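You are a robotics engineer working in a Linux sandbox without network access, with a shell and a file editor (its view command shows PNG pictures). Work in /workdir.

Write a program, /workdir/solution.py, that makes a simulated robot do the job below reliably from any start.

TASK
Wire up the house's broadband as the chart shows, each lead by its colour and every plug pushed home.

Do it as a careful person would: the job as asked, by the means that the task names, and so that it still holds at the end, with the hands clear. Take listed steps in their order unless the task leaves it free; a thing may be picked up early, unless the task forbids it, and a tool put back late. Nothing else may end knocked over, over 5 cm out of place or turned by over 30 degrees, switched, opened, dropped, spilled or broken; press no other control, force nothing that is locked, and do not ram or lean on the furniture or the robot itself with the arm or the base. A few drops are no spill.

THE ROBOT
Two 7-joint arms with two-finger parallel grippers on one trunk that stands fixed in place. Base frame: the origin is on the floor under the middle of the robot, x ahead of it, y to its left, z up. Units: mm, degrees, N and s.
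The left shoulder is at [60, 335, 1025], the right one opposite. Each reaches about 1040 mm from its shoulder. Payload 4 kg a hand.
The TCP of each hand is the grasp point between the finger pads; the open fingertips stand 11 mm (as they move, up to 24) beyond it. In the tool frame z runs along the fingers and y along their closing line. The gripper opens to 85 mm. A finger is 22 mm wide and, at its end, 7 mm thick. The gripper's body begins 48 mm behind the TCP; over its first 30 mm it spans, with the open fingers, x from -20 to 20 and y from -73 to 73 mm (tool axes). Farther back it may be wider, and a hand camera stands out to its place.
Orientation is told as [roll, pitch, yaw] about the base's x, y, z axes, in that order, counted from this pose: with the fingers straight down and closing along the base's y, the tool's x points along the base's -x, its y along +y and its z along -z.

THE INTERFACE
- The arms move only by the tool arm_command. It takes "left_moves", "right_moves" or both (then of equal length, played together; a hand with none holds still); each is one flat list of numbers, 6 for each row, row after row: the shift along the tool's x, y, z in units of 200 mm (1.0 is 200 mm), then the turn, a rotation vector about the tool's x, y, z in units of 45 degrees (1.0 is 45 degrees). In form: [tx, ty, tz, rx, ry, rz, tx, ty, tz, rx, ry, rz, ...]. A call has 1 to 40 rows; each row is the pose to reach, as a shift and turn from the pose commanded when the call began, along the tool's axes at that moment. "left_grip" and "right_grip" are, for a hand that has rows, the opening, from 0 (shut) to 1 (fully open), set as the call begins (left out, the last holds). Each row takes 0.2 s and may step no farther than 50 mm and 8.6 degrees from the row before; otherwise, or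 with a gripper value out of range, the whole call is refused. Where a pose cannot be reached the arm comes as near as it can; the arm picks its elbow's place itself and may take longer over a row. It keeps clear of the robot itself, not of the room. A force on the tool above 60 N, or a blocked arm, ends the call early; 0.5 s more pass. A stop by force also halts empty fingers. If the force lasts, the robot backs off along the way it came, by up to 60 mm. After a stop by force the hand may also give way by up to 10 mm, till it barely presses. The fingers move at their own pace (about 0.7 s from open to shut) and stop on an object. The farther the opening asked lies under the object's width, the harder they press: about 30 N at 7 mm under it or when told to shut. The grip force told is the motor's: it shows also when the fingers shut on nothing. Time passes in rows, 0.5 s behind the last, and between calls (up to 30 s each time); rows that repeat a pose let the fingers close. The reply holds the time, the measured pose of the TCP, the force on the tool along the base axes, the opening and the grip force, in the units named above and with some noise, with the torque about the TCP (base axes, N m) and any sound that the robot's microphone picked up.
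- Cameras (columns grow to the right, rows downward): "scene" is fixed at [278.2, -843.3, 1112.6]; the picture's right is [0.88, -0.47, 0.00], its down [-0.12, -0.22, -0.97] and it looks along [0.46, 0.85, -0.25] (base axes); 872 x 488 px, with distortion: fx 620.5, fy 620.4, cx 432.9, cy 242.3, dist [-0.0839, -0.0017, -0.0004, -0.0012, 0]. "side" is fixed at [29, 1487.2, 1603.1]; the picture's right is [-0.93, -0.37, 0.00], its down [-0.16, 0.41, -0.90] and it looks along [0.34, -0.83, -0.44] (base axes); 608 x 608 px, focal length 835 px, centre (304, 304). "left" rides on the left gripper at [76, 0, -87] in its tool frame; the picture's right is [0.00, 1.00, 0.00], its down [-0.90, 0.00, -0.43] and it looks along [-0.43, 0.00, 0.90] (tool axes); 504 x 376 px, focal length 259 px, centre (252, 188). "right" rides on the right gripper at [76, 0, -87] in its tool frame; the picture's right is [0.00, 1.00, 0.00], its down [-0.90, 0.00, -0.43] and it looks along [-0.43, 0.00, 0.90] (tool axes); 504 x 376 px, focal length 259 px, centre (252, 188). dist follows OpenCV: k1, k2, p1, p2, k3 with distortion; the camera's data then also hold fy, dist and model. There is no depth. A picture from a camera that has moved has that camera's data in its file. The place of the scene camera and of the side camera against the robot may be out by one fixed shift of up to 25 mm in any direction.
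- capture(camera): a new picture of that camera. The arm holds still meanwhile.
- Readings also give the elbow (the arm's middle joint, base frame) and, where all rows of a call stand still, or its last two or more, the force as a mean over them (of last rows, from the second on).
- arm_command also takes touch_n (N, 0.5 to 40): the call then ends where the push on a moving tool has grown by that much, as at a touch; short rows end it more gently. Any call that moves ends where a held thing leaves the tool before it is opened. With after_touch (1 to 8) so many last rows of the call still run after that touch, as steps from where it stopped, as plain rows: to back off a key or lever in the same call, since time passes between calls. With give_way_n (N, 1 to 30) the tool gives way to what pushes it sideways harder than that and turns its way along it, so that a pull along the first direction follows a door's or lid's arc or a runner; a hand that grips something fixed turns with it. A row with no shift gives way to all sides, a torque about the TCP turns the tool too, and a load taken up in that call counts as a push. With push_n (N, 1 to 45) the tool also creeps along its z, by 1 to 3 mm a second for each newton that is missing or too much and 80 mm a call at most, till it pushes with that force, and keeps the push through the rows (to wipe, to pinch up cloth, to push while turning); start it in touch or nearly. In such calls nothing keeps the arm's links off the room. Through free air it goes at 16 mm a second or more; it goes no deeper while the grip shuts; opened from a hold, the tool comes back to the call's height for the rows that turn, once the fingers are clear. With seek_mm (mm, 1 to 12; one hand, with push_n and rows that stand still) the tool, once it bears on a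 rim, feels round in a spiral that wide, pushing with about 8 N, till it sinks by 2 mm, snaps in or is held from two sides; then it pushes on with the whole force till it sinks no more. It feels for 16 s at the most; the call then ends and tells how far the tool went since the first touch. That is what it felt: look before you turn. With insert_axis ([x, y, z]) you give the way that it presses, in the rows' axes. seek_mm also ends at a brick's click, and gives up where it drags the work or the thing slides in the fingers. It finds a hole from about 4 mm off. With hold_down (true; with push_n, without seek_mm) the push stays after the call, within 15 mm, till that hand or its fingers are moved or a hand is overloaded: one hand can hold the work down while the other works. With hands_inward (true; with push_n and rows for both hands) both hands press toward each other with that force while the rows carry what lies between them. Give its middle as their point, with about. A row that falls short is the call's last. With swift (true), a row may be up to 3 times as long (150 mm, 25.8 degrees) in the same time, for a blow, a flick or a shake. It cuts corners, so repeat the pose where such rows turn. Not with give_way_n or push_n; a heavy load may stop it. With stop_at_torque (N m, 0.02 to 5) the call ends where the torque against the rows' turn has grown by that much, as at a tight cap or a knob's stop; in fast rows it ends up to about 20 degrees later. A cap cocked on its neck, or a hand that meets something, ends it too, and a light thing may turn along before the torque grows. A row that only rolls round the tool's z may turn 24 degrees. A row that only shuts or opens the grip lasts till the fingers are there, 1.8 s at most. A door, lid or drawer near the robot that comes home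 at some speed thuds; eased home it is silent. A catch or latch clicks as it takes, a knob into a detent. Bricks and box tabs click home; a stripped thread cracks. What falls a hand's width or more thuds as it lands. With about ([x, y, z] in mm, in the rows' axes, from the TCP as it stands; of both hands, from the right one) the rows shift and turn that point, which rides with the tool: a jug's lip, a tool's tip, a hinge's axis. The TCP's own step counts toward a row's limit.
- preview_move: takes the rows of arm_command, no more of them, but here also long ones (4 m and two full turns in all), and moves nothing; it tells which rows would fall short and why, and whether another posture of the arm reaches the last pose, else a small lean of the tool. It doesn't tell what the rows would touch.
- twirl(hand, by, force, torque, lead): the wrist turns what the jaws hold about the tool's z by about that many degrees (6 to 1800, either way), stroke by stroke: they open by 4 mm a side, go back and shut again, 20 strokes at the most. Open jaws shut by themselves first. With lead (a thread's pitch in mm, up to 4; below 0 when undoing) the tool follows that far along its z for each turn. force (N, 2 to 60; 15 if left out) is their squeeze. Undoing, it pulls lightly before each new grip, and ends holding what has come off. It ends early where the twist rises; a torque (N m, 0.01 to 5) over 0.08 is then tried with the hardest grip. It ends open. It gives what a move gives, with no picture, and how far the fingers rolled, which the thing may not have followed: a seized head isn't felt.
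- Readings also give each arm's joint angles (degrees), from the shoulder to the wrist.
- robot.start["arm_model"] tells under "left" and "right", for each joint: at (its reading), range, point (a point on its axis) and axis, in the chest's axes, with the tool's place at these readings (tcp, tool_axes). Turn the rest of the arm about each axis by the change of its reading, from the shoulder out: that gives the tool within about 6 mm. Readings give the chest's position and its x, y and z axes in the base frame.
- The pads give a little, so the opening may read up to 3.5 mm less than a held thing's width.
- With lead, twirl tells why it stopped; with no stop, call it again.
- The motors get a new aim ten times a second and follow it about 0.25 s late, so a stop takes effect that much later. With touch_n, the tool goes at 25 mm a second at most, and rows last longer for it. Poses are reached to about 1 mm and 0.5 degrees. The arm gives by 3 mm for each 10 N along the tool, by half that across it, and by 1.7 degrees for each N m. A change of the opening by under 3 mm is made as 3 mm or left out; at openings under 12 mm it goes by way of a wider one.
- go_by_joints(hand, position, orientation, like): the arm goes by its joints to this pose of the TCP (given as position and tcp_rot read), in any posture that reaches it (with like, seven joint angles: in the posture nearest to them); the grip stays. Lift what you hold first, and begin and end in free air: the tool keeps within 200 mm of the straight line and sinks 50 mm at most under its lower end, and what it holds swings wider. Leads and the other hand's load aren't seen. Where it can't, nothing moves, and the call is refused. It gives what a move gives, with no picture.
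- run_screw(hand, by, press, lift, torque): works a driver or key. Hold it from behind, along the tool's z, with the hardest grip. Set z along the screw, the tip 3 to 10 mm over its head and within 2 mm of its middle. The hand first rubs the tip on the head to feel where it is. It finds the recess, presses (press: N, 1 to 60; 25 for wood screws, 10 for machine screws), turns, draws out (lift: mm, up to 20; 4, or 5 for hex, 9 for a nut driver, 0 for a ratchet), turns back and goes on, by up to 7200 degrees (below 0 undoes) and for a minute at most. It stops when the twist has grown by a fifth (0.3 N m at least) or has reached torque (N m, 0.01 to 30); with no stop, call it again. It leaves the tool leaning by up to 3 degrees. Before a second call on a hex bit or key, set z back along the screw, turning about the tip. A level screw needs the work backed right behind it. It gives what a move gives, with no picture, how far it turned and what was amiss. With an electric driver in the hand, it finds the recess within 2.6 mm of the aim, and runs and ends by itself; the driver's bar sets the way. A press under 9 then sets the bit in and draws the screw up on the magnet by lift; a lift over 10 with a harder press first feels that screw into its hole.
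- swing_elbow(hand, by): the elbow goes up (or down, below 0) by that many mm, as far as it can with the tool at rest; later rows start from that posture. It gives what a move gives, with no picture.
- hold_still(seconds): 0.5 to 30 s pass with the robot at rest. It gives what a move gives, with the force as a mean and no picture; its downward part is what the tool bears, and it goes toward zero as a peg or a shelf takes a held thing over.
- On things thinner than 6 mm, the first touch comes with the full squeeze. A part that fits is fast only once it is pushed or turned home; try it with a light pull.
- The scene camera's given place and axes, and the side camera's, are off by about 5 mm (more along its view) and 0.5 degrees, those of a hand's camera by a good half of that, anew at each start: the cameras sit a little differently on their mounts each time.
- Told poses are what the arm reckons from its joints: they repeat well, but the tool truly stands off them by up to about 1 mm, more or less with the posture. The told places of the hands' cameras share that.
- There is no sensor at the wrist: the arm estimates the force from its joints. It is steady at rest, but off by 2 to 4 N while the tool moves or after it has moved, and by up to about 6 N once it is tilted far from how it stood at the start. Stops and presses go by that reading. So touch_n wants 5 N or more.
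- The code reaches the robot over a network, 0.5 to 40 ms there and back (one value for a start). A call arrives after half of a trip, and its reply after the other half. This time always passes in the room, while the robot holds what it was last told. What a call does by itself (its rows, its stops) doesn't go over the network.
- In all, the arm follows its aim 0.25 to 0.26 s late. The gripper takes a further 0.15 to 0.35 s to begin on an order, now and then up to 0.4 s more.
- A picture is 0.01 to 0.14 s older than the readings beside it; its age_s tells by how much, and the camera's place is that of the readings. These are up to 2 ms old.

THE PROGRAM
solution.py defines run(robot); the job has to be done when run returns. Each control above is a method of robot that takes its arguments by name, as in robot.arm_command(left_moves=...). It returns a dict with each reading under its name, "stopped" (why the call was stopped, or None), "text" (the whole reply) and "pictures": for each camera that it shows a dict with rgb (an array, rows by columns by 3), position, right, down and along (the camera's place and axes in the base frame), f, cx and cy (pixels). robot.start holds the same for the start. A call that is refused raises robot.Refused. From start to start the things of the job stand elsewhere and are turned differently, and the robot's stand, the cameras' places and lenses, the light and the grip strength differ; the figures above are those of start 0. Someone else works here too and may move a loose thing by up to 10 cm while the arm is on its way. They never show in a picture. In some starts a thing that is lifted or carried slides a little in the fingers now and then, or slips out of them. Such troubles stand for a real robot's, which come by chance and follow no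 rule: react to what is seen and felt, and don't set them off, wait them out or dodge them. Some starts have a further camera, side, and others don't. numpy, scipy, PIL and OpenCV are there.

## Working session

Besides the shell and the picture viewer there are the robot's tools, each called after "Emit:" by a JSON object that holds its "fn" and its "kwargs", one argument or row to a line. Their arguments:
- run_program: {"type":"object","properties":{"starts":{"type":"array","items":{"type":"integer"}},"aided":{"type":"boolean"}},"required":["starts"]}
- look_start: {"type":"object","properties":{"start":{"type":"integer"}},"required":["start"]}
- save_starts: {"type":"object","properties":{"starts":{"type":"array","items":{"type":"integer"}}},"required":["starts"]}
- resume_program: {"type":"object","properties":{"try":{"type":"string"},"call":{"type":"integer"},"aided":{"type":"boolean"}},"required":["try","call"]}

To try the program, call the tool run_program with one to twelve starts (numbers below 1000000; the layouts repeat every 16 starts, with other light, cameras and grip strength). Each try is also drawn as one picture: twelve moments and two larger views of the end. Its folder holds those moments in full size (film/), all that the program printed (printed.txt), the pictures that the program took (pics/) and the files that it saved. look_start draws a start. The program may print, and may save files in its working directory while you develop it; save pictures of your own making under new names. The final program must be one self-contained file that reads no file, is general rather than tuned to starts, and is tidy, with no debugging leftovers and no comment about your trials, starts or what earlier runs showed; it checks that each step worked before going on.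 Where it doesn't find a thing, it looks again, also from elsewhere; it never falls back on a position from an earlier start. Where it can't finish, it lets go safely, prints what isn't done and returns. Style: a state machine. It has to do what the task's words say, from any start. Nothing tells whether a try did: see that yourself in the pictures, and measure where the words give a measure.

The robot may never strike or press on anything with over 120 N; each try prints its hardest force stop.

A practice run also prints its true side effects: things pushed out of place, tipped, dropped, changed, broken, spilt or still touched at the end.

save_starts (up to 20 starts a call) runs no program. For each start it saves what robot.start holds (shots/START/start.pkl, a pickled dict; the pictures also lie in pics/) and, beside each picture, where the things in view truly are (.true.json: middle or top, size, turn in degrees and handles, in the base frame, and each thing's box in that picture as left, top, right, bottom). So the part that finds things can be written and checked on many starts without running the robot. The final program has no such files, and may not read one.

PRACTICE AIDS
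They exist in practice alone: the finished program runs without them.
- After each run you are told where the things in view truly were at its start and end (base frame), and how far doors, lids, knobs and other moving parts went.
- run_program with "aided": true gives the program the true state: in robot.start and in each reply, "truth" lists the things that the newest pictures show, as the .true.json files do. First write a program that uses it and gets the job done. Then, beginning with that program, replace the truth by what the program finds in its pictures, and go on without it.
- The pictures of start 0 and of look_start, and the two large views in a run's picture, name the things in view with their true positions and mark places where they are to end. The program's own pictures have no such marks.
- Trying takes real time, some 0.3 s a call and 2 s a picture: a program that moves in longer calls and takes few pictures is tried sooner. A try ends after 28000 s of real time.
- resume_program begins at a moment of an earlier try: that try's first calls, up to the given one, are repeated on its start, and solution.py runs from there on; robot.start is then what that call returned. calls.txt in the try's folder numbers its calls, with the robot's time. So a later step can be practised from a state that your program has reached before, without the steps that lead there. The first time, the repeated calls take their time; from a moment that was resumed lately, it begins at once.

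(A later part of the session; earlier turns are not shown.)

View /workdir/view/a.png

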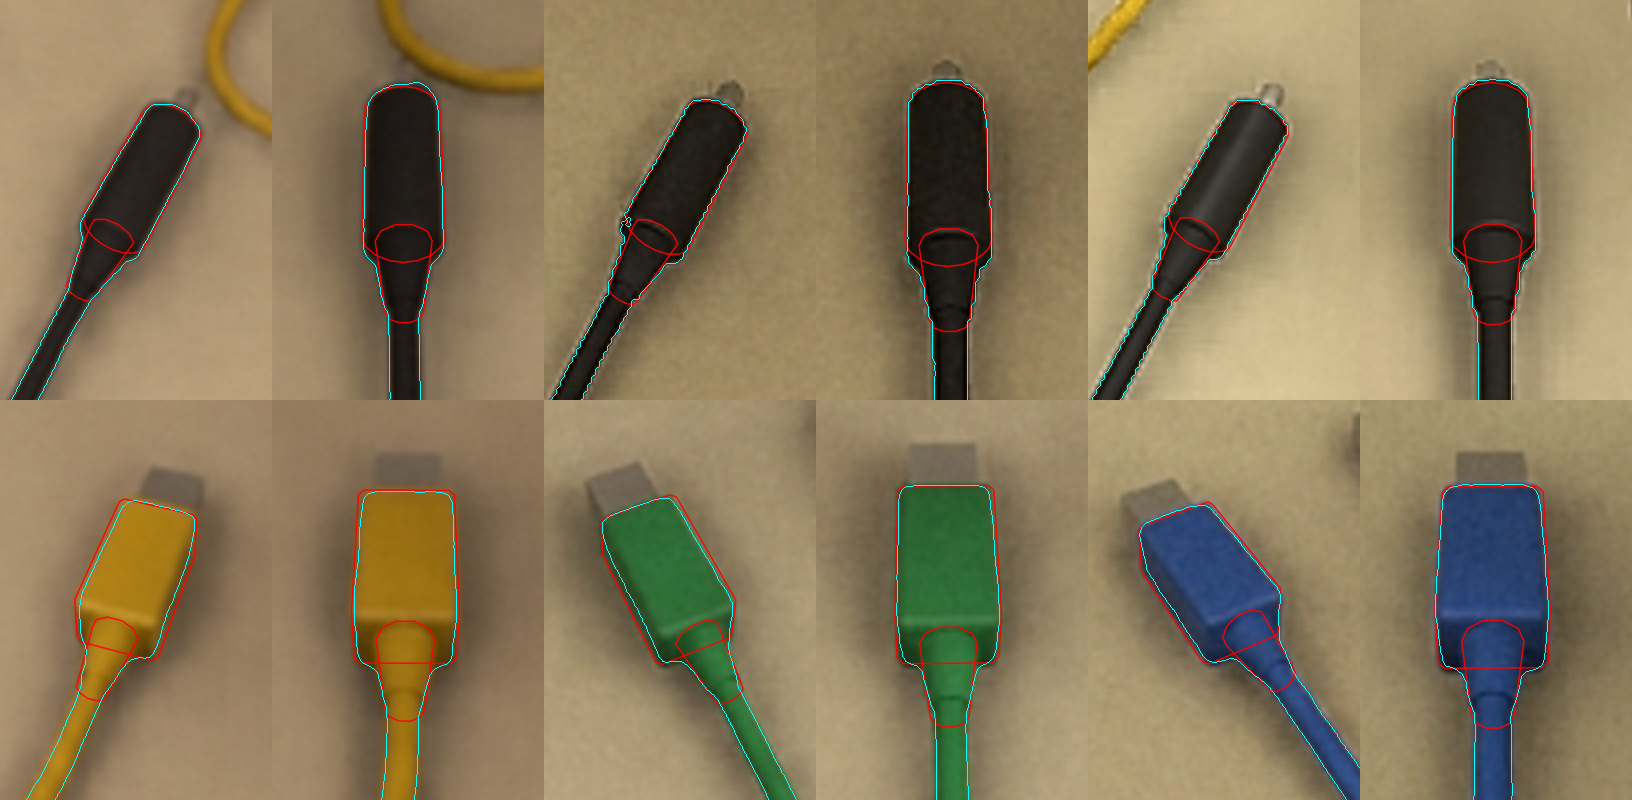

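```bash
cd /workdir && wc -l src/*.py && cat src/p1_base.py src/p2_board.py
```

```text
   68 src/dev.py
   26 src/exp1.py
   83 src/p1_base.py
  107 src/p2_board.py
  245 src/p3_plugs.py
  193 src/p4_hand.py
  101 src/p5_grasp.py
  379 src/p6_job.py
 1202 total
"""Wire up the broadband board as its chart shows.

Each hand calibrates its camera on the row of sockets, then serves the leads on its side: find a
plug, grip it, measure how it sits in the fingers, carry it to its socket and push till it snaps.
Units are mm, degrees and N, in the robot's base frame unless a name says otherwise.
"""
import itertools
from collections import Counter
from dataclasses import dataclass, replace
from enum import Enum, auto

import cv2
import numpy as np
from scipy.optimize import least_squares
from scipy.spatial.transform import Rotation

# The board. Offsets run from the middle of the socket row toward the robot's left.
SOCKET_NAMES = ("LINE", "POWER 12 V", "ROUTER 12 V", "WAN", "LAN 1", "LAN 2", "DOWNSTAIRS", "UPSTAIRS")
SOCKET_OFFSETS = np.array([225.0, 144.5, 72.0, 22.0, -28.0, -78.0, -153.0, -225.0])
ROUND_SOCKETS = (1, 2)
SQUARE_SOCKETS = (0, 3, 4, 5, 6, 7)
SOCKET_HEIGHT = 48.0
BOX_HEIGHT = 82.0
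BOX_DEPTH = 105.0
BOX_HALF_LENGTH = 262.0
BOARD_HALF_LENGTH = 280.0
BOARD_HEIGHT = 12.0
TABLE_GUESS = 740.0

UP = np.array([0.0, 0.0, 1.0])
FINGERS_DOWN = np.diag([-1.0, 1.0, -1.0])


def turn(roll, pitch, yaw):
    return Rotation.from_euler("xyz", [roll, pitch, yaw], degrees=True).as_matrix()


def heading(yaw):
    return np.array([np.cos(np.radians(yaw)), np.sin(np.radians(yaw)), 0.0])


def wrap(angle, period=360.0):
    return (angle + period / 2) % period - period / 2


def step(value, low, high):
    return np.clip((value - low) / (high - low), 0.0, 1.0)


class View:
    """A hand camera's picture, with the camera's place corrected by its mounting error."""

    def __init__(self, picture, mount=np.zeros(6)):
        self.picture = picture
        told = np.stack([picture["right"], picture["down"], picture["along"]], axis=1)
        self.position = np.asarray(picture["position"]) + told @ mount[:3]
        self.axes = told @ Rotation.from_rotvec(mount[3:], degrees=True).as_matrix()
        self.focal = picture["f"]
        self.centre = np.array([picture["cx"], picture["cy"]]) - 0.5
        self.rgb = picture["rgb"]

    def project(self, points):
        local = (np.asarray(points) - self.position) @ self.axes
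        return self.centre + self.focal * local[..., :2] / np.maximum(local[..., 2:], 1.0)

    def at_height(self, pixels, z):
        flat = (np.asarray(pixels, float) - self.centre) / self.focal
        rays = flat @ self.axes[:, :2].T + self.axes[:, 2]
        return self.position + rays * (z - self.position[2]) / np.minimum(rays[..., 2:], -1e-3)

    def sample(self, image, points, border=0.0):
        """The image's values where a 2-d grid of points shows."""
        pixels = self.project(points).astype(np.float32)
        return cv2.remap(image, pixels[..., 0], pixels[..., 1], cv2.INTER_LINEAR,
                         borderMode=cv2.BORDER_CONSTANT, borderValue=border)

    def grey(self):
        return self.rgb.astype(np.float32).mean(axis=2)


def grid(origin, rows, row_axis, columns, column_axis):
    return (np.asarray(origin, float) + np.multiply.outer(rows, row_axis)[:, None]
            + np.multiply.outer(columns, column_axis)[None])


@dataclass
class Board:
    """The row of sockets: its middle, and the yaw of the way into them."""
    middle: np.ndarray
    yaw: float

    @property
    def inward(self):
        return heading(self.yaw)

    @property
    def left(self):
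        return heading(self.yaw + 90)

    @property
    def table(self):
        return self.middle[2] - SOCKET_HEIGHT

    def socket(self, index):
        return self.middle + np.multiply.outer(SOCKET_OFFSETS[index], self.left)

    def place(self, depth, offset, height):
        """The point so far behind the boxes' face, left of their middle and above the table."""
        return self.middle + depth * self.inward + offset * self.left + (height - SOCKET_HEIGHT) * UP

    def local(self, points):
        """The reverse of place."""
        return (np.asarray(points) - self.middle) @ turn(0, 0, self.yaw) + SOCKET_HEIGHT * UP


def match_socket(view, grey, board, index, reach):
    """Match quality and pixel of a socket's dark hole, sought within reach of its expected place."""
    pitch = 0.25
    down, across = np.arange(-36, 37) * pitch, np.arange(-45, 46) * pitch
    if index in ROUND_SOCKETS:
        frame = np.hypot(down[:, None], across[None]) > 3.6
    else:
        frame = (abs(down[:, None]) > 5.0) | (abs(across[None]) > 7.0)
    centre = board.socket(index)
    blur = max(0.6, np.linalg.norm(centre - view.position) / view.focal)
    template = cv2.GaussianBlur(frame.astype(np.float32), (0, 0), blur / pitch)
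    margin = int(reach / pitch)
    rows, columns = np.arange(-36 - margin, 37 + margin) * pitch, np.arange(-45 - margin, 46 + margin) * pitch
    patch = view.sample(grey, grid(centre, rows, UP, columns, board.left))
    scores = cv2.matchTemplate(patch, template, cv2.TM_CCOEFF_NORMED)
    _, best, _, (column, row) = cv2.minMaxLoc(scores)
    if not (0 < row < 2 * margin and 0 < column < 2 * margin):
        return 0.0, None
    shift = []
    for place, (before, after) in ((row, scores[[row - 1, row + 1], column]),
                                   (column, scores[row, [column - 1, column + 1]])):
        shift.append((place - margin + 0.5 * (after - before) / max(2 * best - before - after, 1e-6)) * pitch)
    return best, view.project(centre + shift[0] * UP + shift[1] * board.left)


def sight_sockets(view, board, reach, quality=0.88):
    """(picture, socket, pixel) for each socket that shows clearly."""
    grey = view.grey()
    size = np.array(grey.shape[::-1])
    sightings = []
    for index in range(len(SOCKET_OFFSETS)):
        expected = view.project(board.socket(index))
        if np.all(expected > 12) and np.all(expected < size - 12):
            score, pixel = match_socket(view, grey, board, index, reach)
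            if score > quality:
                sightings.append((view.picture, index, pixel))
    return sightings


def find_board(view):
    """Search a picture for the row of dark holes; None if it doesn't show."""
    shade = np.log(view.grey() + 8)
    holes = np.clip(cv2.GaussianBlur(shade, (0, 0), 3.5) - cv2.GaussianBlur(shade, (0, 0), 1.3), -0.1, 0.2)
    start = np.array([0.0, 0.0, TABLE_GUESS + SOCKET_HEIGHT])
    depths, offsets = np.arange(500, 900, 1.5), np.arange(-250, 250, 1.5)
    guesses = []
    for yaw in np.arange(-20, 20.1, 0.75):
        left = heading(yaw + 90)
        places = grid(start, depths, heading(yaw), offsets, left)
        total = sum(view.sample(holes, places + offset * left) for offset in SOCKET_OFFSETS)
        peaks = np.argwhere((total == cv2.dilate(total, np.ones((7, 7)))) & (total > 0.7 * total.max()))
        guesses += [(total[row, column], Board(places[row, column], yaw)) for row, column in peaks]
    guesses.sort(key=lambda guess: -guess[0])
    counted = [(len(sight_sockets(view, board, 5.0, 0.8)), board) for _, board in guesses[:20]]
    count, board = max(counted, key=lambda pair: pair[0], default=(0, None))
    return board if count >= 6 else None


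def adjust(sightings, board, mount):
    """The board's pose and the camera's mounting error that best explain the sighted sockets."""
    pictures = list({id(picture): picture for picture, _, _ in sightings}.values())
    seen = [[(index, pixel) for source, index, pixel in sightings if source is picture] for picture in pictures]
    seen = [(np.array([index for index, _ in pairs]), np.array([pixel for _, pixel in pairs])) for pairs in seen]

    def errors(values):
        trial = Board(values[:3], values[3])
        sways = values[10:].reshape(-1, 3)
        parts = [values[4:10] / [3, 3, 6, 0.35, 0.35, 0.35], [(trial.table - TABLE_GUESS) / 3], sways.ravel() / 0.25]
        for picture, (indices, pixels), sway in zip(pictures, seen, sways):
            miss = (View(picture, values[4:10]).project(trial.socket(indices) + sway) - pixels).ravel() / 0.25
            parts.append(miss / (1 + (miss / 3) ** 2) ** 0.25)
        return np.concatenate(parts)

    values = least_squares(errors, np.r_[board.middle, board.yaw, mount, np.zeros(3 * len(pictures))]).x
    return Board(values[:3], values[3]), values[4:10]
```

```bash
cd /workdir && cat src/p3_plugs.py
```

```text
# Plugs, in their own frame: origin in the middle of the body, x toward the tip, z up.
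BODY_HALF = np.array([14.0, 8.0, 6.5])
BARREL_RADIUS = 6.5
BOOT_END = -27.0
ROUND_COLOUR = "black"


def ring(x, radius, count=16):
    angles = np.linspace(0, 2 * np.pi, count, endpoint=False)
    return np.stack([np.full(count, x), radius * np.cos(angles), radius * np.sin(angles)], axis=1)


def cuboid(low, high):
    return np.array(list(itertools.product(*zip(low, high))), float)


def plug_parts(colour):
    """Corner points of the convex parts that show in the plug's colour: body, boot, start of the lead."""
    if colour == ROUND_COLOUR:
        body = np.vstack([ring(x * side, radius) for side in (-1, 1)
                          for x, radius in ((BODY_HALF[0], BARREL_RADIUS - 0.8), (BODY_HALF[0] - 0.8, BARREL_RADIUS))])
    else:
        body = np.vstack([cuboid(-half, half) for half in BODY_HALF - 1.0 + np.eye(3)])
    boot = np.vstack([ring(-BODY_HALF[0], 4.4, 10), ring(BOOT_END, 2.8, 10)])
    lead = np.vstack([ring(BOOT_END, 2.3, 8), ring(BOOT_END - 14, 2.3, 8)])
    return body, boot, lead


@dataclass
class Plug:
    colour: str
    centre: np.ndarray
    yaw: float
    pitch: float = 0.0
    roll: float = 0.0
    quality: float = 0.0

    @property
    def rotation(self):
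        return turn(self.roll, self.pitch, self.yaw)

    @property
    def length_to_tip(self):
        return 23.5 if self.colour == ROUND_COLOUR else 26.0

    def points(self, local):
        return self.centre + np.asarray(local) @ self.rotation.T

    def lowest(self):
        return self.points(plug_parts(self.colour)[0])[:, 2].min()


def tip_reach(opening):
    """How far the fingertips stand beyond the TCP: they swing forward as they shut."""
    return 11.0 + 13.0 * (1 - (max(opening - 10.0, 0.0) / 75.0) ** 2)


def gripper_parts(opening):
    """Corner points, in the tool frame, of convex parts that enclose the fingers and their links."""
    tip, gap = tip_reach(opening), opening / 2
    parts = []
    for side in (-1, 1):
        pad = cuboid([-11, gap, tip - 38], [11, gap + 7.5, tip])
        back = np.vstack([cuboid([-9, gap + 6, tip - 12], [9, gap + 9, tip - 12]),
                          cuboid([-14, gap + 2, tip - 44], [14, gap + 22, tip - 36])])
        links = np.vstack([cuboid([-20, gap + 3, tip - 50], [20, gap + 27, tip - 38]),
                           cuboid([-20, 5, -92], [20, 55 + 0.43 * gap, -60])])
        parts += [part * [1, side, 1] for part in (pad, back, links)]
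    return parts + [cuboid([-30, -42, -140], [30, 42, -74])]


def fill_hulls(view, parts, margin=0):
    """The pixels that these convex parts cover."""
    mask = np.zeros(view.rgb.shape[:2], np.uint8)
    for part in parts:
        ahead = part[(part - view.position) @ view.axes[:, 2] > 5]
        if len(ahead) >= 3:
            pixels = np.clip(view.project(ahead), -4000, 4000)
            cv2.fillConvexPoly(mask, cv2.convexHull(np.round(pixels * 8).astype(np.int32)), 1, shift=3)
    return cv2.dilate(mask, np.ones((2 * margin + 1, 2 * margin + 1), np.uint8)) > 0


class Sight:
    """A view sorted by the leads' colours, each from 0 to 1, with the table's colour as the neutral one."""

    def __init__(self, view, board, gripper):
        self.view, self.board = view, board
        self.fingers = fill_hulls(view, gripper, 1)
        self.boxes = fill_hulls(view, [board.place(0, 0, 0) + cuboid(
            [0, -BOX_HALF_LENGTH, 0], [BOX_DEPTH, BOX_HALF_LENGTH, BOX_HEIGHT]) @ turn(0, 0, board.yaw).T], 1)
        image = cv2.GaussianBlur(view.rgb.astype(np.float32), (0, 0), 0.5)
        rows, columns = np.mgrid[0:image.shape[0]:4, 0:image.shape[1]:4]
        depth, offset, _ = np.moveaxis(board.local(view.at_height(np.dstack([columns, rows]), board.table)), -1, 0)
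        free = ~(self.fingers | self.boxes)[rows, columns]
        table = free & (depth > -170) & (abs(offset) < 560) & (depth < np.where(abs(offset) < 290, -10, 300))
        neutral = np.median(image[rows, columns][table if table.sum() > 200 else free], axis=0)
        red, green, blue = np.moveaxis(image / neutral, -1, 0)
        self.colours = {
            "green": step((green - red) / (green + 0.06), 0.1, 0.48) * step(green - blue, -0.04, 0.03),
            "blue": step((blue - red) / (blue + 0.06), 0.18, 0.6) * step(blue - green, 0.03, 0.12),
            "yellow": step((green - blue) / (green + 0.06), 0.26, 0.56) * step(red - green, -0.12, -0.03),
        }
        coloured = cv2.dilate(sum(self.colours.values()), np.ones((3, 3)))
        self.colours["black"] = step((red + green + blue) / 3, 0.56, 0.34) * step(coloured, 0.8, 0.4)
        self.clutter = (np.min([red, green, blue], axis=0) < 0.66) & ~(self.fingers | self.boxes)

    def telling(self, colour):
        """Pixels that can tell whether a plug of that colour is there."""
        others = sum(mask for name, mask in self.colours.items() if name != colour and name != ROUND_COLOUR)
        hidden = self.fingers | (others > 0.5)
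        return ~(hidden | self.boxes) if colour == ROUND_COLOUR else ~hidden

    def from_above(self, colour, xs, ys, height):
        hidden = cv2.dilate((self.fingers | self.boxes).astype(np.uint8), np.ones((7, 7), np.uint8))
        mask = self.colours[colour] * (1 - hidden)
        return self.view.sample(mask.astype(np.float32), grid([0, 0, self.board.table + height], xs, [1, 0, 0], ys, [0, 1, 0]))


def distance_outside(pixels, corners):
    """Signed distance of pixels from the convex hull of the corners; negative inside."""
    hull = corners[cv2.convexHull(corners.astype(np.float32), returnPoints=False)[:, 0]]
    edges = np.roll(hull, -1, axis=0) - hull
    normals = edges[:, ::-1] * [1, -1] / np.maximum(np.linalg.norm(edges, axis=1, keepdims=True), 1e-9)
    return (pixels @ normals.T - (hull * normals).sum(axis=1)).max(axis=1)


def fit_plug(sights, plug, prior, rounds=((7.0, 1.5), (3.5, 0.4))):
    """Move the plug until its outline matches the pictures.

    prior(plug) gives what else is known, as errors in standard deviations.
    Each round is the margin looked at around the plug, and the softness of its outline, in mm.
    """
    parts = plug_parts(plug.colour)

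    def as_plug(values):
        return Plug(plug.colour, values[:3], *values[3:])

    def cover(trial, view, pixels, soft):
        outside = np.min([distance_outside(pixels, view.project(trial.points(part))) for part in parts], axis=0)
        return 0.5 - 0.5 * np.tanh(outside / soft)

    values = np.r_[plug.centre, plug.yaw, plug.pitch, plug.roll]
    for margin, softness in rounds:
        patches = []
        for sight in sights:
            scale = sight.view.focal / np.linalg.norm(values[:3] - sight.view.position)
            near = fill_hulls(sight.view, [as_plug(values).points(np.vstack(parts[:2]))], int(margin * scale) + 1)
            rows, columns = np.nonzero(near & sight.telling(plug.colour))
            keep = (rows + columns) % (2 if len(rows) > 2500 else 1) == 0
            soft = max(softness * scale, 0.9)
            mask = cv2.GaussianBlur(sight.colours[plug.colour], (0, 0), max(0.8 * soft - 0.5, 0.3))
            if len(rows) > 30:
                patches.append((sight.view, np.stack([columns, rows], axis=1)[keep].astype(float),
                                mask[rows, columns][keep], soft))
        if not patches:
            return Plug(plug.colour, plug.centre, plug.yaw)

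        def errors(trial_values):
            trial = as_plug(trial_values)
            misses = [cover(trial, view, pixels, soft) - seen for view, pixels, seen, soft in patches]
            return np.concatenate(misses + [np.asarray(prior(trial), float)])

        start = values
        values = start + least_squares(lambda change: errors(start + change - 100), np.full(6, 100.0),
                                       diff_step=5e-4, x_scale=[1, 1, 1, 3, 3, 6], ftol=2e-3, max_nfev=15).x - 100
    result = as_plug(values)
    pairs = [(cover(result, view, pixels, soft), seen) for view, pixels, seen, soft in patches]
    result.quality = min(np.minimum(*pair).sum() / max(np.maximum(*pair).sum(), 1.0) for pair in pairs)
    return result


def lying(table, give=1.0):
    """Prior for a plug that rests on the table, or a little over it on another lead."""
    def prior(plug):
        lift = plug.lowest() - table
        roll = plug.roll if plug.colour == ROUND_COLOUR else wrap(plug.roll, 90)
        return [lift / (give if lift > 0 else 0.5), plug.pitch / (3 * give), roll / (8 * give)]
    return prior


def lying_flat(table):
    """Prior for a plug that is known to rest flat on the table."""
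    def prior(plug):
        return [(plug.centre[2] - table - BODY_HALF[2]) / 0.01, plug.pitch / 0.03, plug.roll / 0.03]
    return prior


def plug_templates(pitch):
    """Top views of a plug at each yaw: positive on body and lead, negative beside and ahead of them."""
    x, y = np.meshgrid(*[np.arange(-42, 42.1, pitch)] * 2, indexing="ij")
    for yaw in range(0, 360, 10):
        along, across, _ = np.moveaxis(np.dstack([x, y, 0 * x]) @ turn(0, 0, yaw), -1, 0)
        across = abs(across)
        zones = ((0.75, (abs(along) < 12) & (across < 5.5)),
                 (0.25, (along > -38) & (along < -14) & (across < 2)),
                 (-0.35, (along > 22) & (along < 34) & (across < 9)),
                 (-0.35, (along > -38) & (along < -22) & (across > 6) & (across < 12)),
                 (-0.35, (abs(along) < 14) & (across > 13) & (across < 19)))
        yield yaw, sum(weight * zone / zone.sum() for weight, zone in zones).astype(np.float32)


def find_plugs(sight, colour, low, high):
    """The plugs of that colour that lie within these (x, y) bounds, the clearest first."""
    pitch = 1.5
    xs, ys = np.arange(low[0] - 45, high[0] + 45, pitch), np.arange(low[1] - 45, high[1] + 45, pitch)
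    top = sight.from_above(colour, xs, ys, 7.0)
    yaws, templates = zip(*plug_templates(pitch))
    scores = np.stack([cv2.filter2D(top, -1, template, borderType=cv2.BORDER_CONSTANT) for template in templates])
    best = scores.max(axis=0)
    best[:30], best[-30:], best[:, :30], best[:, -30:] = 0, 0, 0, 0
    peaks = np.argwhere((best == cv2.dilate(best, np.ones((17, 17)))) & (best > 0.5))
    table, plugs = sight.board.table, []
    for row, column in sorted(peaks, key=lambda peak: -best[tuple(peak)])[:5]:
        guess = Plug(colour, np.array([xs[row], ys[column], table + BODY_HALF[2]]), yaws[scores[:, row, column].argmax()])
        depth, offset, _ = sight.board.local(guess.centre)
        if depth > 0 and abs(offset) < BOX_HALF_LENGTH:
            continue
        plug = fit_plug([sight], guess, lying(table))
        if plug.quality > 0.55 and all(np.linalg.norm(plug.centre - other.centre) > 12 for other in plugs):
            plugs.append(plug)
    return sorted(plugs, key=lambda plug: -plug.quality)


def read_chart(sight):
    """Each colour's two sockets as the chart draws them, or None if it can't be made out.

    The chart shows the sockets in their true order, so the coloured lines that hang from them
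    name the square sockets from left to right. The one lead with round plugs joins the round ones.
    """
    plane = grid(sight.board.place(260, 0, 0), np.arange(110, 330, 2.0), UP, np.arange(400, -400, -1.0), sight.board.left)
    names = [name for name in sight.colours if name != ROUND_COLOUR]
    drawn = [sight.view.sample(sight.colours[name] * ~sight.fingers, plane) for name in names]
    votes = Counter()
    for row in np.stack([cv2.GaussianBlur(mask, (0, 0), 1.0) > 0.3 for mask in drawn], axis=1):
        starts = np.argwhere(row[:, 1:] & ~row[:, :-1])
        order = tuple(starts[np.argsort(starts[:, 1]), 0])
        if sorted(order) == sorted(2 * list(range(len(names)))):
            votes[order] += 1
    if not votes or max(votes.values()) < max(5, 0.8 * sum(votes.values())):
        return None
    order = max(votes, key=votes.get)
    wiring = {name: [socket for socket, line in zip(SQUARE_SOCKETS, order) if names[line] == name] for name in names}
    return {**wiring, ROUND_COLOUR: list(ROUND_SOCKETS)}
```

```bash
cd /workdir && cat src/p4_hand.py src/p5_grasp.py
```

```text
FULL_OPENING = 85.0
CAMERA_IN_TOOL = np.array([76.0, 0.0, -87.0])
# Elbow out and wrist flipped: the hand can then yaw both ways without meeting a joint's end.
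WORKING_POSTURE = [-68, 46, -97, 110, -116, -63, -47]
YAW_LIMIT = 105.0


class Setback(Exception):
    """A step didn't work; the message says what was seen or felt."""


@dataclass
class Pose:
    """A TCP pose: fingers down, then pitched (below 0: tips ahead), leant sideways and yawed."""
    position: np.ndarray
    yaw: float
    pitch: float
    lean: float = 0.0

    @property
    def angles(self):
        return np.array([self.yaw, self.lean, self.pitch])

    @property
    def rotation(self):
        return Rotation.from_euler("ZXY", self.angles, degrees=True).as_matrix() @ FINGERS_DOWN

    def points(self, local):
        return self.position + np.asarray(local) @ self.rotation.T

    def local(self, points):
        return (np.asarray(points) - self.position) @ self.rotation

    def shifted(self, shift):
        return replace(self, position=self.position + shift)

    def toward(self, other, share):
        yaw, lean, pitch = self.angles + share * (other.angles - self.angles)
        return Pose(self.position + share * (other.position - self.position), yaw, pitch, lean)


def placing(local, target, yaw, pitch, lean=0.0):
    """The pose that brings a point of the tool frame to the target."""
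    pose = Pose(np.zeros(3), yaw, pitch, lean)
    return pose.shifted(target - pose.points(local))


def looking(target, distance, yaw, pitch, lean=0.0):
    """The pose whose camera has the target at that distance, well clear of the fingers."""
    return placing(CAMERA_IN_TOOL + distance * np.array([-0.3, 0.0, 0.954]), target, yaw, pitch, lean)


def hand_points(opening):
    """Points all over the gripper and its camera, in the tool frame."""
    parts = gripper_parts(opening) + [CAMERA_IN_TOOL + cuboid([-25, -22, -40], [28, 22, 8])]
    return np.vstack([(part[:, None] * share + part[None] * (1 - share)).reshape(-1, 3)
                      for part in parts for share in (0.25, 0.5)])


class Hand:
    """One arm with its gripper and camera, and the board as this arm reckons its place."""

    def __init__(self, robot, name):
        self.robot, self.name = robot, name
        self.side = 1 if name == "left" else -1
        self.reply = robot.start
        self.mount = np.zeros(6)
        self.board = None
        self.sightings = []
        self.strain = np.zeros(3)
        model = robot.start["arm_model"][name]
        shoulder, elbow, wrist = np.array(model["point"])[[1, 3, 5]]
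        self.shoulder = shoulder + robot.start["chest position"]
        self.arm_length = np.linalg.norm(elbow - shoulder) + np.linalg.norm(wrist - elbow)
        self.hand_length = np.linalg.norm(model["tcp"] - wrist)

    def reading(self, what):
        return np.array(self.reply[f"{self.name}_{what}"], float)

    @property
    def opening(self):
        return float(self.reading("grip_width"))

    @property
    def pose(self):
        yaw, lean, pitch = Rotation.from_matrix(turn(*self.reading("tcp_rot"))).as_euler("ZXY", degrees=True)
        return Pose(self.reading("position"), yaw, pitch, lean)

    @property
    def home(self):
        """Where the hand waits, out of the other's way and overlooking its side of the table."""
        return Pose(np.array([520.0, 400.0 * self.side, 1020.0]), 0.0, -15.0)

    @property
    def heard_snap(self):
        return any(line.startswith("heard") and ("snap" in line or "click" in line)
                   for line in self.reply["text"].splitlines())

    def reaches(self, pose):
        wrist = pose.points([0, 0, -self.hand_length])
        return abs(pose.yaw) <= YAW_LIMIT and np.linalg.norm(wrist - self.shoulder) < self.arm_length - 14

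    def fits(self, pose, opening, margin=3.0):
        """Whether the hand reaches the pose and stays off the boxes and their board there."""
        if not self.reaches(pose):
            return False
        depth, offset, height = self.board.local(pose.points(hand_points(opening))).T
        in_row = (depth > -margin + 1.5) & (depth < BOX_DEPTH + 10 + margin)
        in_boxes = (abs(offset) < BOX_HALF_LENGTH + margin) & (height < BOX_HEIGHT + margin)
        in_board = (abs(offset) < BOARD_HALF_LENGTH + margin) & (height < BOARD_HEIGHT + margin)
        return not np.any(in_row & (in_boxes | in_board))

    def command(self, rows, opening=None, **options):
        """Play rows of (shift, rotation vector) in the tool's axes."""
        options[f"{self.name}_moves"] = (np.asarray(rows) / [200, 200, 200, 45, 45, 45]).ravel().tolist()
        if opening is not None:
            options[f"{self.name}_grip"] = float(opening / FULL_OPENING)
        self.reply = self.robot.arm_command(**options)

    def move(self, *poses, stride=40.0, swing=7.5, within=6.0, **options):
        """Go through the poses, stride mm and swing degrees a row at the most."""
        self.ease()
        path = [self.pose]
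        for pose in poses:
            start = path[-1]
            count = int(np.ceil(max(np.linalg.norm(pose.position - start.position) / stride,
                                    np.linalg.norm(pose.angles - start.angles) / swing, 1)))
            path += [start.toward(pose, row / count) for row in range(1, count + 1)]
        path = path[1:]
        while path:
            here = self.pose
            count = min(40, sum(1 for _ in itertools.takewhile(lambda pose: abs(pose.yaw - here.yaw) < 140, path)))
            rows, path = path[:count], path[count:]
            self.command([np.r_[here.local(pose.position),
                                Rotation.from_matrix(here.rotation.T @ pose.rotation).as_rotvec(degrees=True)]
                          for pose in rows], **options)
            miss = np.linalg.norm(self.pose.position - rows[-1].position)
            if miss > within or np.abs(self.pose.angles - rows[-1].angles).max() > max(3.0, within / 2):
                raise Setback(f"the {self.name} hand ended {miss:.0f} mm off its aim ({self.reply['stopped']})")

    def settle(self, pose, within=0.35):
        """Take out what a longer move has left over."""
        for _ in range(3):
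            here = self.pose
            if np.linalg.norm(here.position - pose.position) > within or np.abs(here.angles - pose.angles).max() > 0.6:
                self.move(pose, stride=10)

    def press(self, shift, rows=1, **options):
        """Shift the commanded pose against a load, keeping count of how far the hand lags behind it."""
        before = self.pose
        local = np.asarray(shift) @ before.rotation
        self.command([np.r_[local * row / rows, 0, 0, 0] for row in range(1, rows + 1)], **options)
        lag = self.strain + shift - (self.pose.position - before.position)
        self.strain = np.zeros(3) if self.reply["stopped"] else lag

    def ease(self):
        """Take the load off by bringing the commanded pose back to where the hand is."""
        if np.linalg.norm(self.strain) > 1.5:
            self.press(-self.strain, rows=2)
        self.strain = np.zeros(3)

    def grip(self, opening):
        self.command(np.zeros((2, 6)), opening)

    def take_posture(self):
        for x, y, z in ((520, 400, 1020), (560, 420, 1100), (480, 460, 1080), (600, 360, 1160), (440, 400, 1140)) * 2:
            position = np.array([x, y * self.side, z], float)
            try:
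                self.reply = self.robot.go_by_joints(hand=self.name, position=position.tolist(),
                                                     orientation=[0, -15, 0], like=WORKING_POSTURE)
            except self.robot.Refused:
                self.move(replace(self.pose, position=position), within=200)
                continue
            if np.abs(self.reading("joint angles") - WORKING_POSTURE).max() < 50:
                return
        raise Setback(f"the {self.name} arm found no way into its working posture")

    def view(self):
        return View(self.robot.capture(camera=self.name)["pictures"][self.name], self.mount)

    def sight(self):
        pose = self.pose
        return Sight(self.view(), self.board, [pose.points(part) for part in gripper_parts(self.opening)])

    def learn_board(self, view, reach):
        """Refine the board's pose and the camera's mount by this view; tells how many sockets showed."""
        seen = sight_sockets(view, self.board, reach)
        if seen:
            self.sightings += seen
            self.board, self.mount = adjust(self.sightings, self.board, self.mount)
        return len(seen)


APPROACH_OPENING = 36.0
HOVER_HEIGHT = 45.0
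SAFE_HEIGHT = 135.0
CARRY_HEIGHT = 80.0
CABLE_HEIGHT = 5.0
INSERTION_PITCHES = (-33.0, -9.0)


@dataclass
class Grasp:
    """A way to take a plug. A backward grasp has the hand facing the plug's lead."""
    plug: Plug
    pose: Pose
    opening: float
    backward: bool

    @property
    def hover(self):
        return self.pose.shifted(HOVER_HEIGHT * UP)


@dataclass
class Held:
    """A plug in the fingers: its centre in the tool frame, and the hand's pitch at which it is level."""
    colour: str
    centre: np.ndarray
    pitch: float
    backward: bool
    on_side: bool

    def pose(self, target, yaw, lean=0.0):
        return placing(self.centre, target, yaw, self.pitch, lean)

    def plug(self, pose):
        return Plug(self.colour, pose.points(self.centre), pose.yaw, pose.pitch - self.pitch)


def plan_grasp(hand, plug, clearance=1.0):
    """The best grasp that the hand has room for, with its fingertips that far over the table; or None."""
    lowest = max(hand.board.table + clearance, plug.centre[2] - BODY_HALF[2] + 1.0)
    pitches = (-16, -22, -28, -32, -11, -39, -4, 4, 12) if clearance < 2 else (-5, -11, -16, -22, -28, -34, -39, 4, 12)
    for backward, opening, pitch in itertools.product((False, True), (APPROACH_OPENING, 25.0), pitches):
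        yaw = wrap(plug.yaw + 180 * backward)
        tip = np.r_[plug.centre[:2], lowest + 11 * abs(np.sin(np.radians(pitch)))]
        grasp = Grasp(plug, placing([0, 0, tip_reach(0)], tip, yaw, pitch), opening, backward)
        if all(hand.fits(grasp.pose.shifted(lift * UP), opening) for lift in (0, HOVER_HEIGHT, SAFE_HEIGHT)):
            return grasp
    return None


def crowded(sight, plug):
    """Whether a cable lies where the fingers would shut on the plug."""
    along, across = np.arange(-13.0, 13.1), np.r_[-24:-12.9, 13:24.1]
    zone = grid(np.r_[plug.centre[:2], sight.board.table + 2.3], along, heading(plug.yaw), across, heading(plug.yaw + 90))
    plug_itself = fill_hulls(sight.view, [plug.points(part) for part in plug_parts(plug.colour)], 4)
    cables = np.max(list(sight.colours.values()), axis=0) * ~(sight.fingers | sight.boxes | plug_itself)
    return (sight.view.sample(cables.astype(np.float32), zone) > 0.7).sum() > 12


def covered(sight, plug):
    """Whether another lead lies across the plug."""
    inside = cv2.erode(fill_hulls(sight.view, [plug.points(part) for part in plug_parts(plug.colour)[:2]]).astype(np.uint8),
                       np.ones((5, 5), np.uint8)).astype(bool) & ~sight.fingers
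    others = np.max([mask for name, mask in sight.colours.items() if name != plug.colour], axis=0)
    return (inside & (others > 0.5)).sum() > 0.06 * inside.sum()


def measure_held(sight, expected):
    """The held plug as the hand's camera shows it. The fingers fix its yaw and roll."""
    ray = (expected.centre - sight.view.position) / np.linalg.norm(expected.centre - sight.view.position)

    def prior(plug):
        return [(plug.centre - expected.centre) @ ray / 0.02, (plug.yaw - expected.yaw) / 0.05,
                plug.roll / 0.05, (plug.pitch - expected.pitch) / 2]
    return fit_plug([sight], expected, prior)


def free_spot(hand, sights, colour, wish, mate):
    """A bare place before the boxes to lay a plug down, as near the wished offset as may be."""
    board, pitch = hand.board, 4.0
    depths, offsets = np.arange(-200, 40, pitch), np.arange(-600, 600, pitch)
    places = grid(board.place(0, 0, 3), depths, board.inward, offsets, board.left)
    taken = np.zeros(places.shape[:2], bool)
    comes_along = np.linalg.norm((places - mate)[..., :2], axis=-1) > 110 if mate is not None else True
    for sight in sights:
        own = sight.view.sample(cv2.dilate(sight.colours[colour], np.ones((7, 7))), places) > 0.25
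        shown = sight.view.sample(cv2.dilate(sight.clutter.astype(np.float32), np.ones((2, 2))), places) > 0.5
        taken |= shown & ~(own & comes_along) & ((depths > -165) & (depths < -8))[:, None]
    room = cv2.distanceTransform((~taken).astype(np.uint8), cv2.DIST_L2, 5) * pitch
    costs = []
    for depth, offset in itertools.product((-50, -75, -100), np.arange(-500, 501, 10)):
        rows = np.searchsorted(depths, depth + np.array([-30, -15, 0, 15]))
        clearance = room[rows, np.searchsorted(offsets, offset)].min()
        costs.append((abs(offset - wish) + 0.3 * abs(depth + 50) + 12 * max(38 - clearance, 0), depth, offset))
    for _, depth, offset in sorted(costs):
        spot = board.place(depth, offset, BODY_HALF[2])
        if plan_grasp(hand, Plug(colour, spot, board.yaw)):
            return spot
    raise Setback("there is no place to lay the plug down")
```

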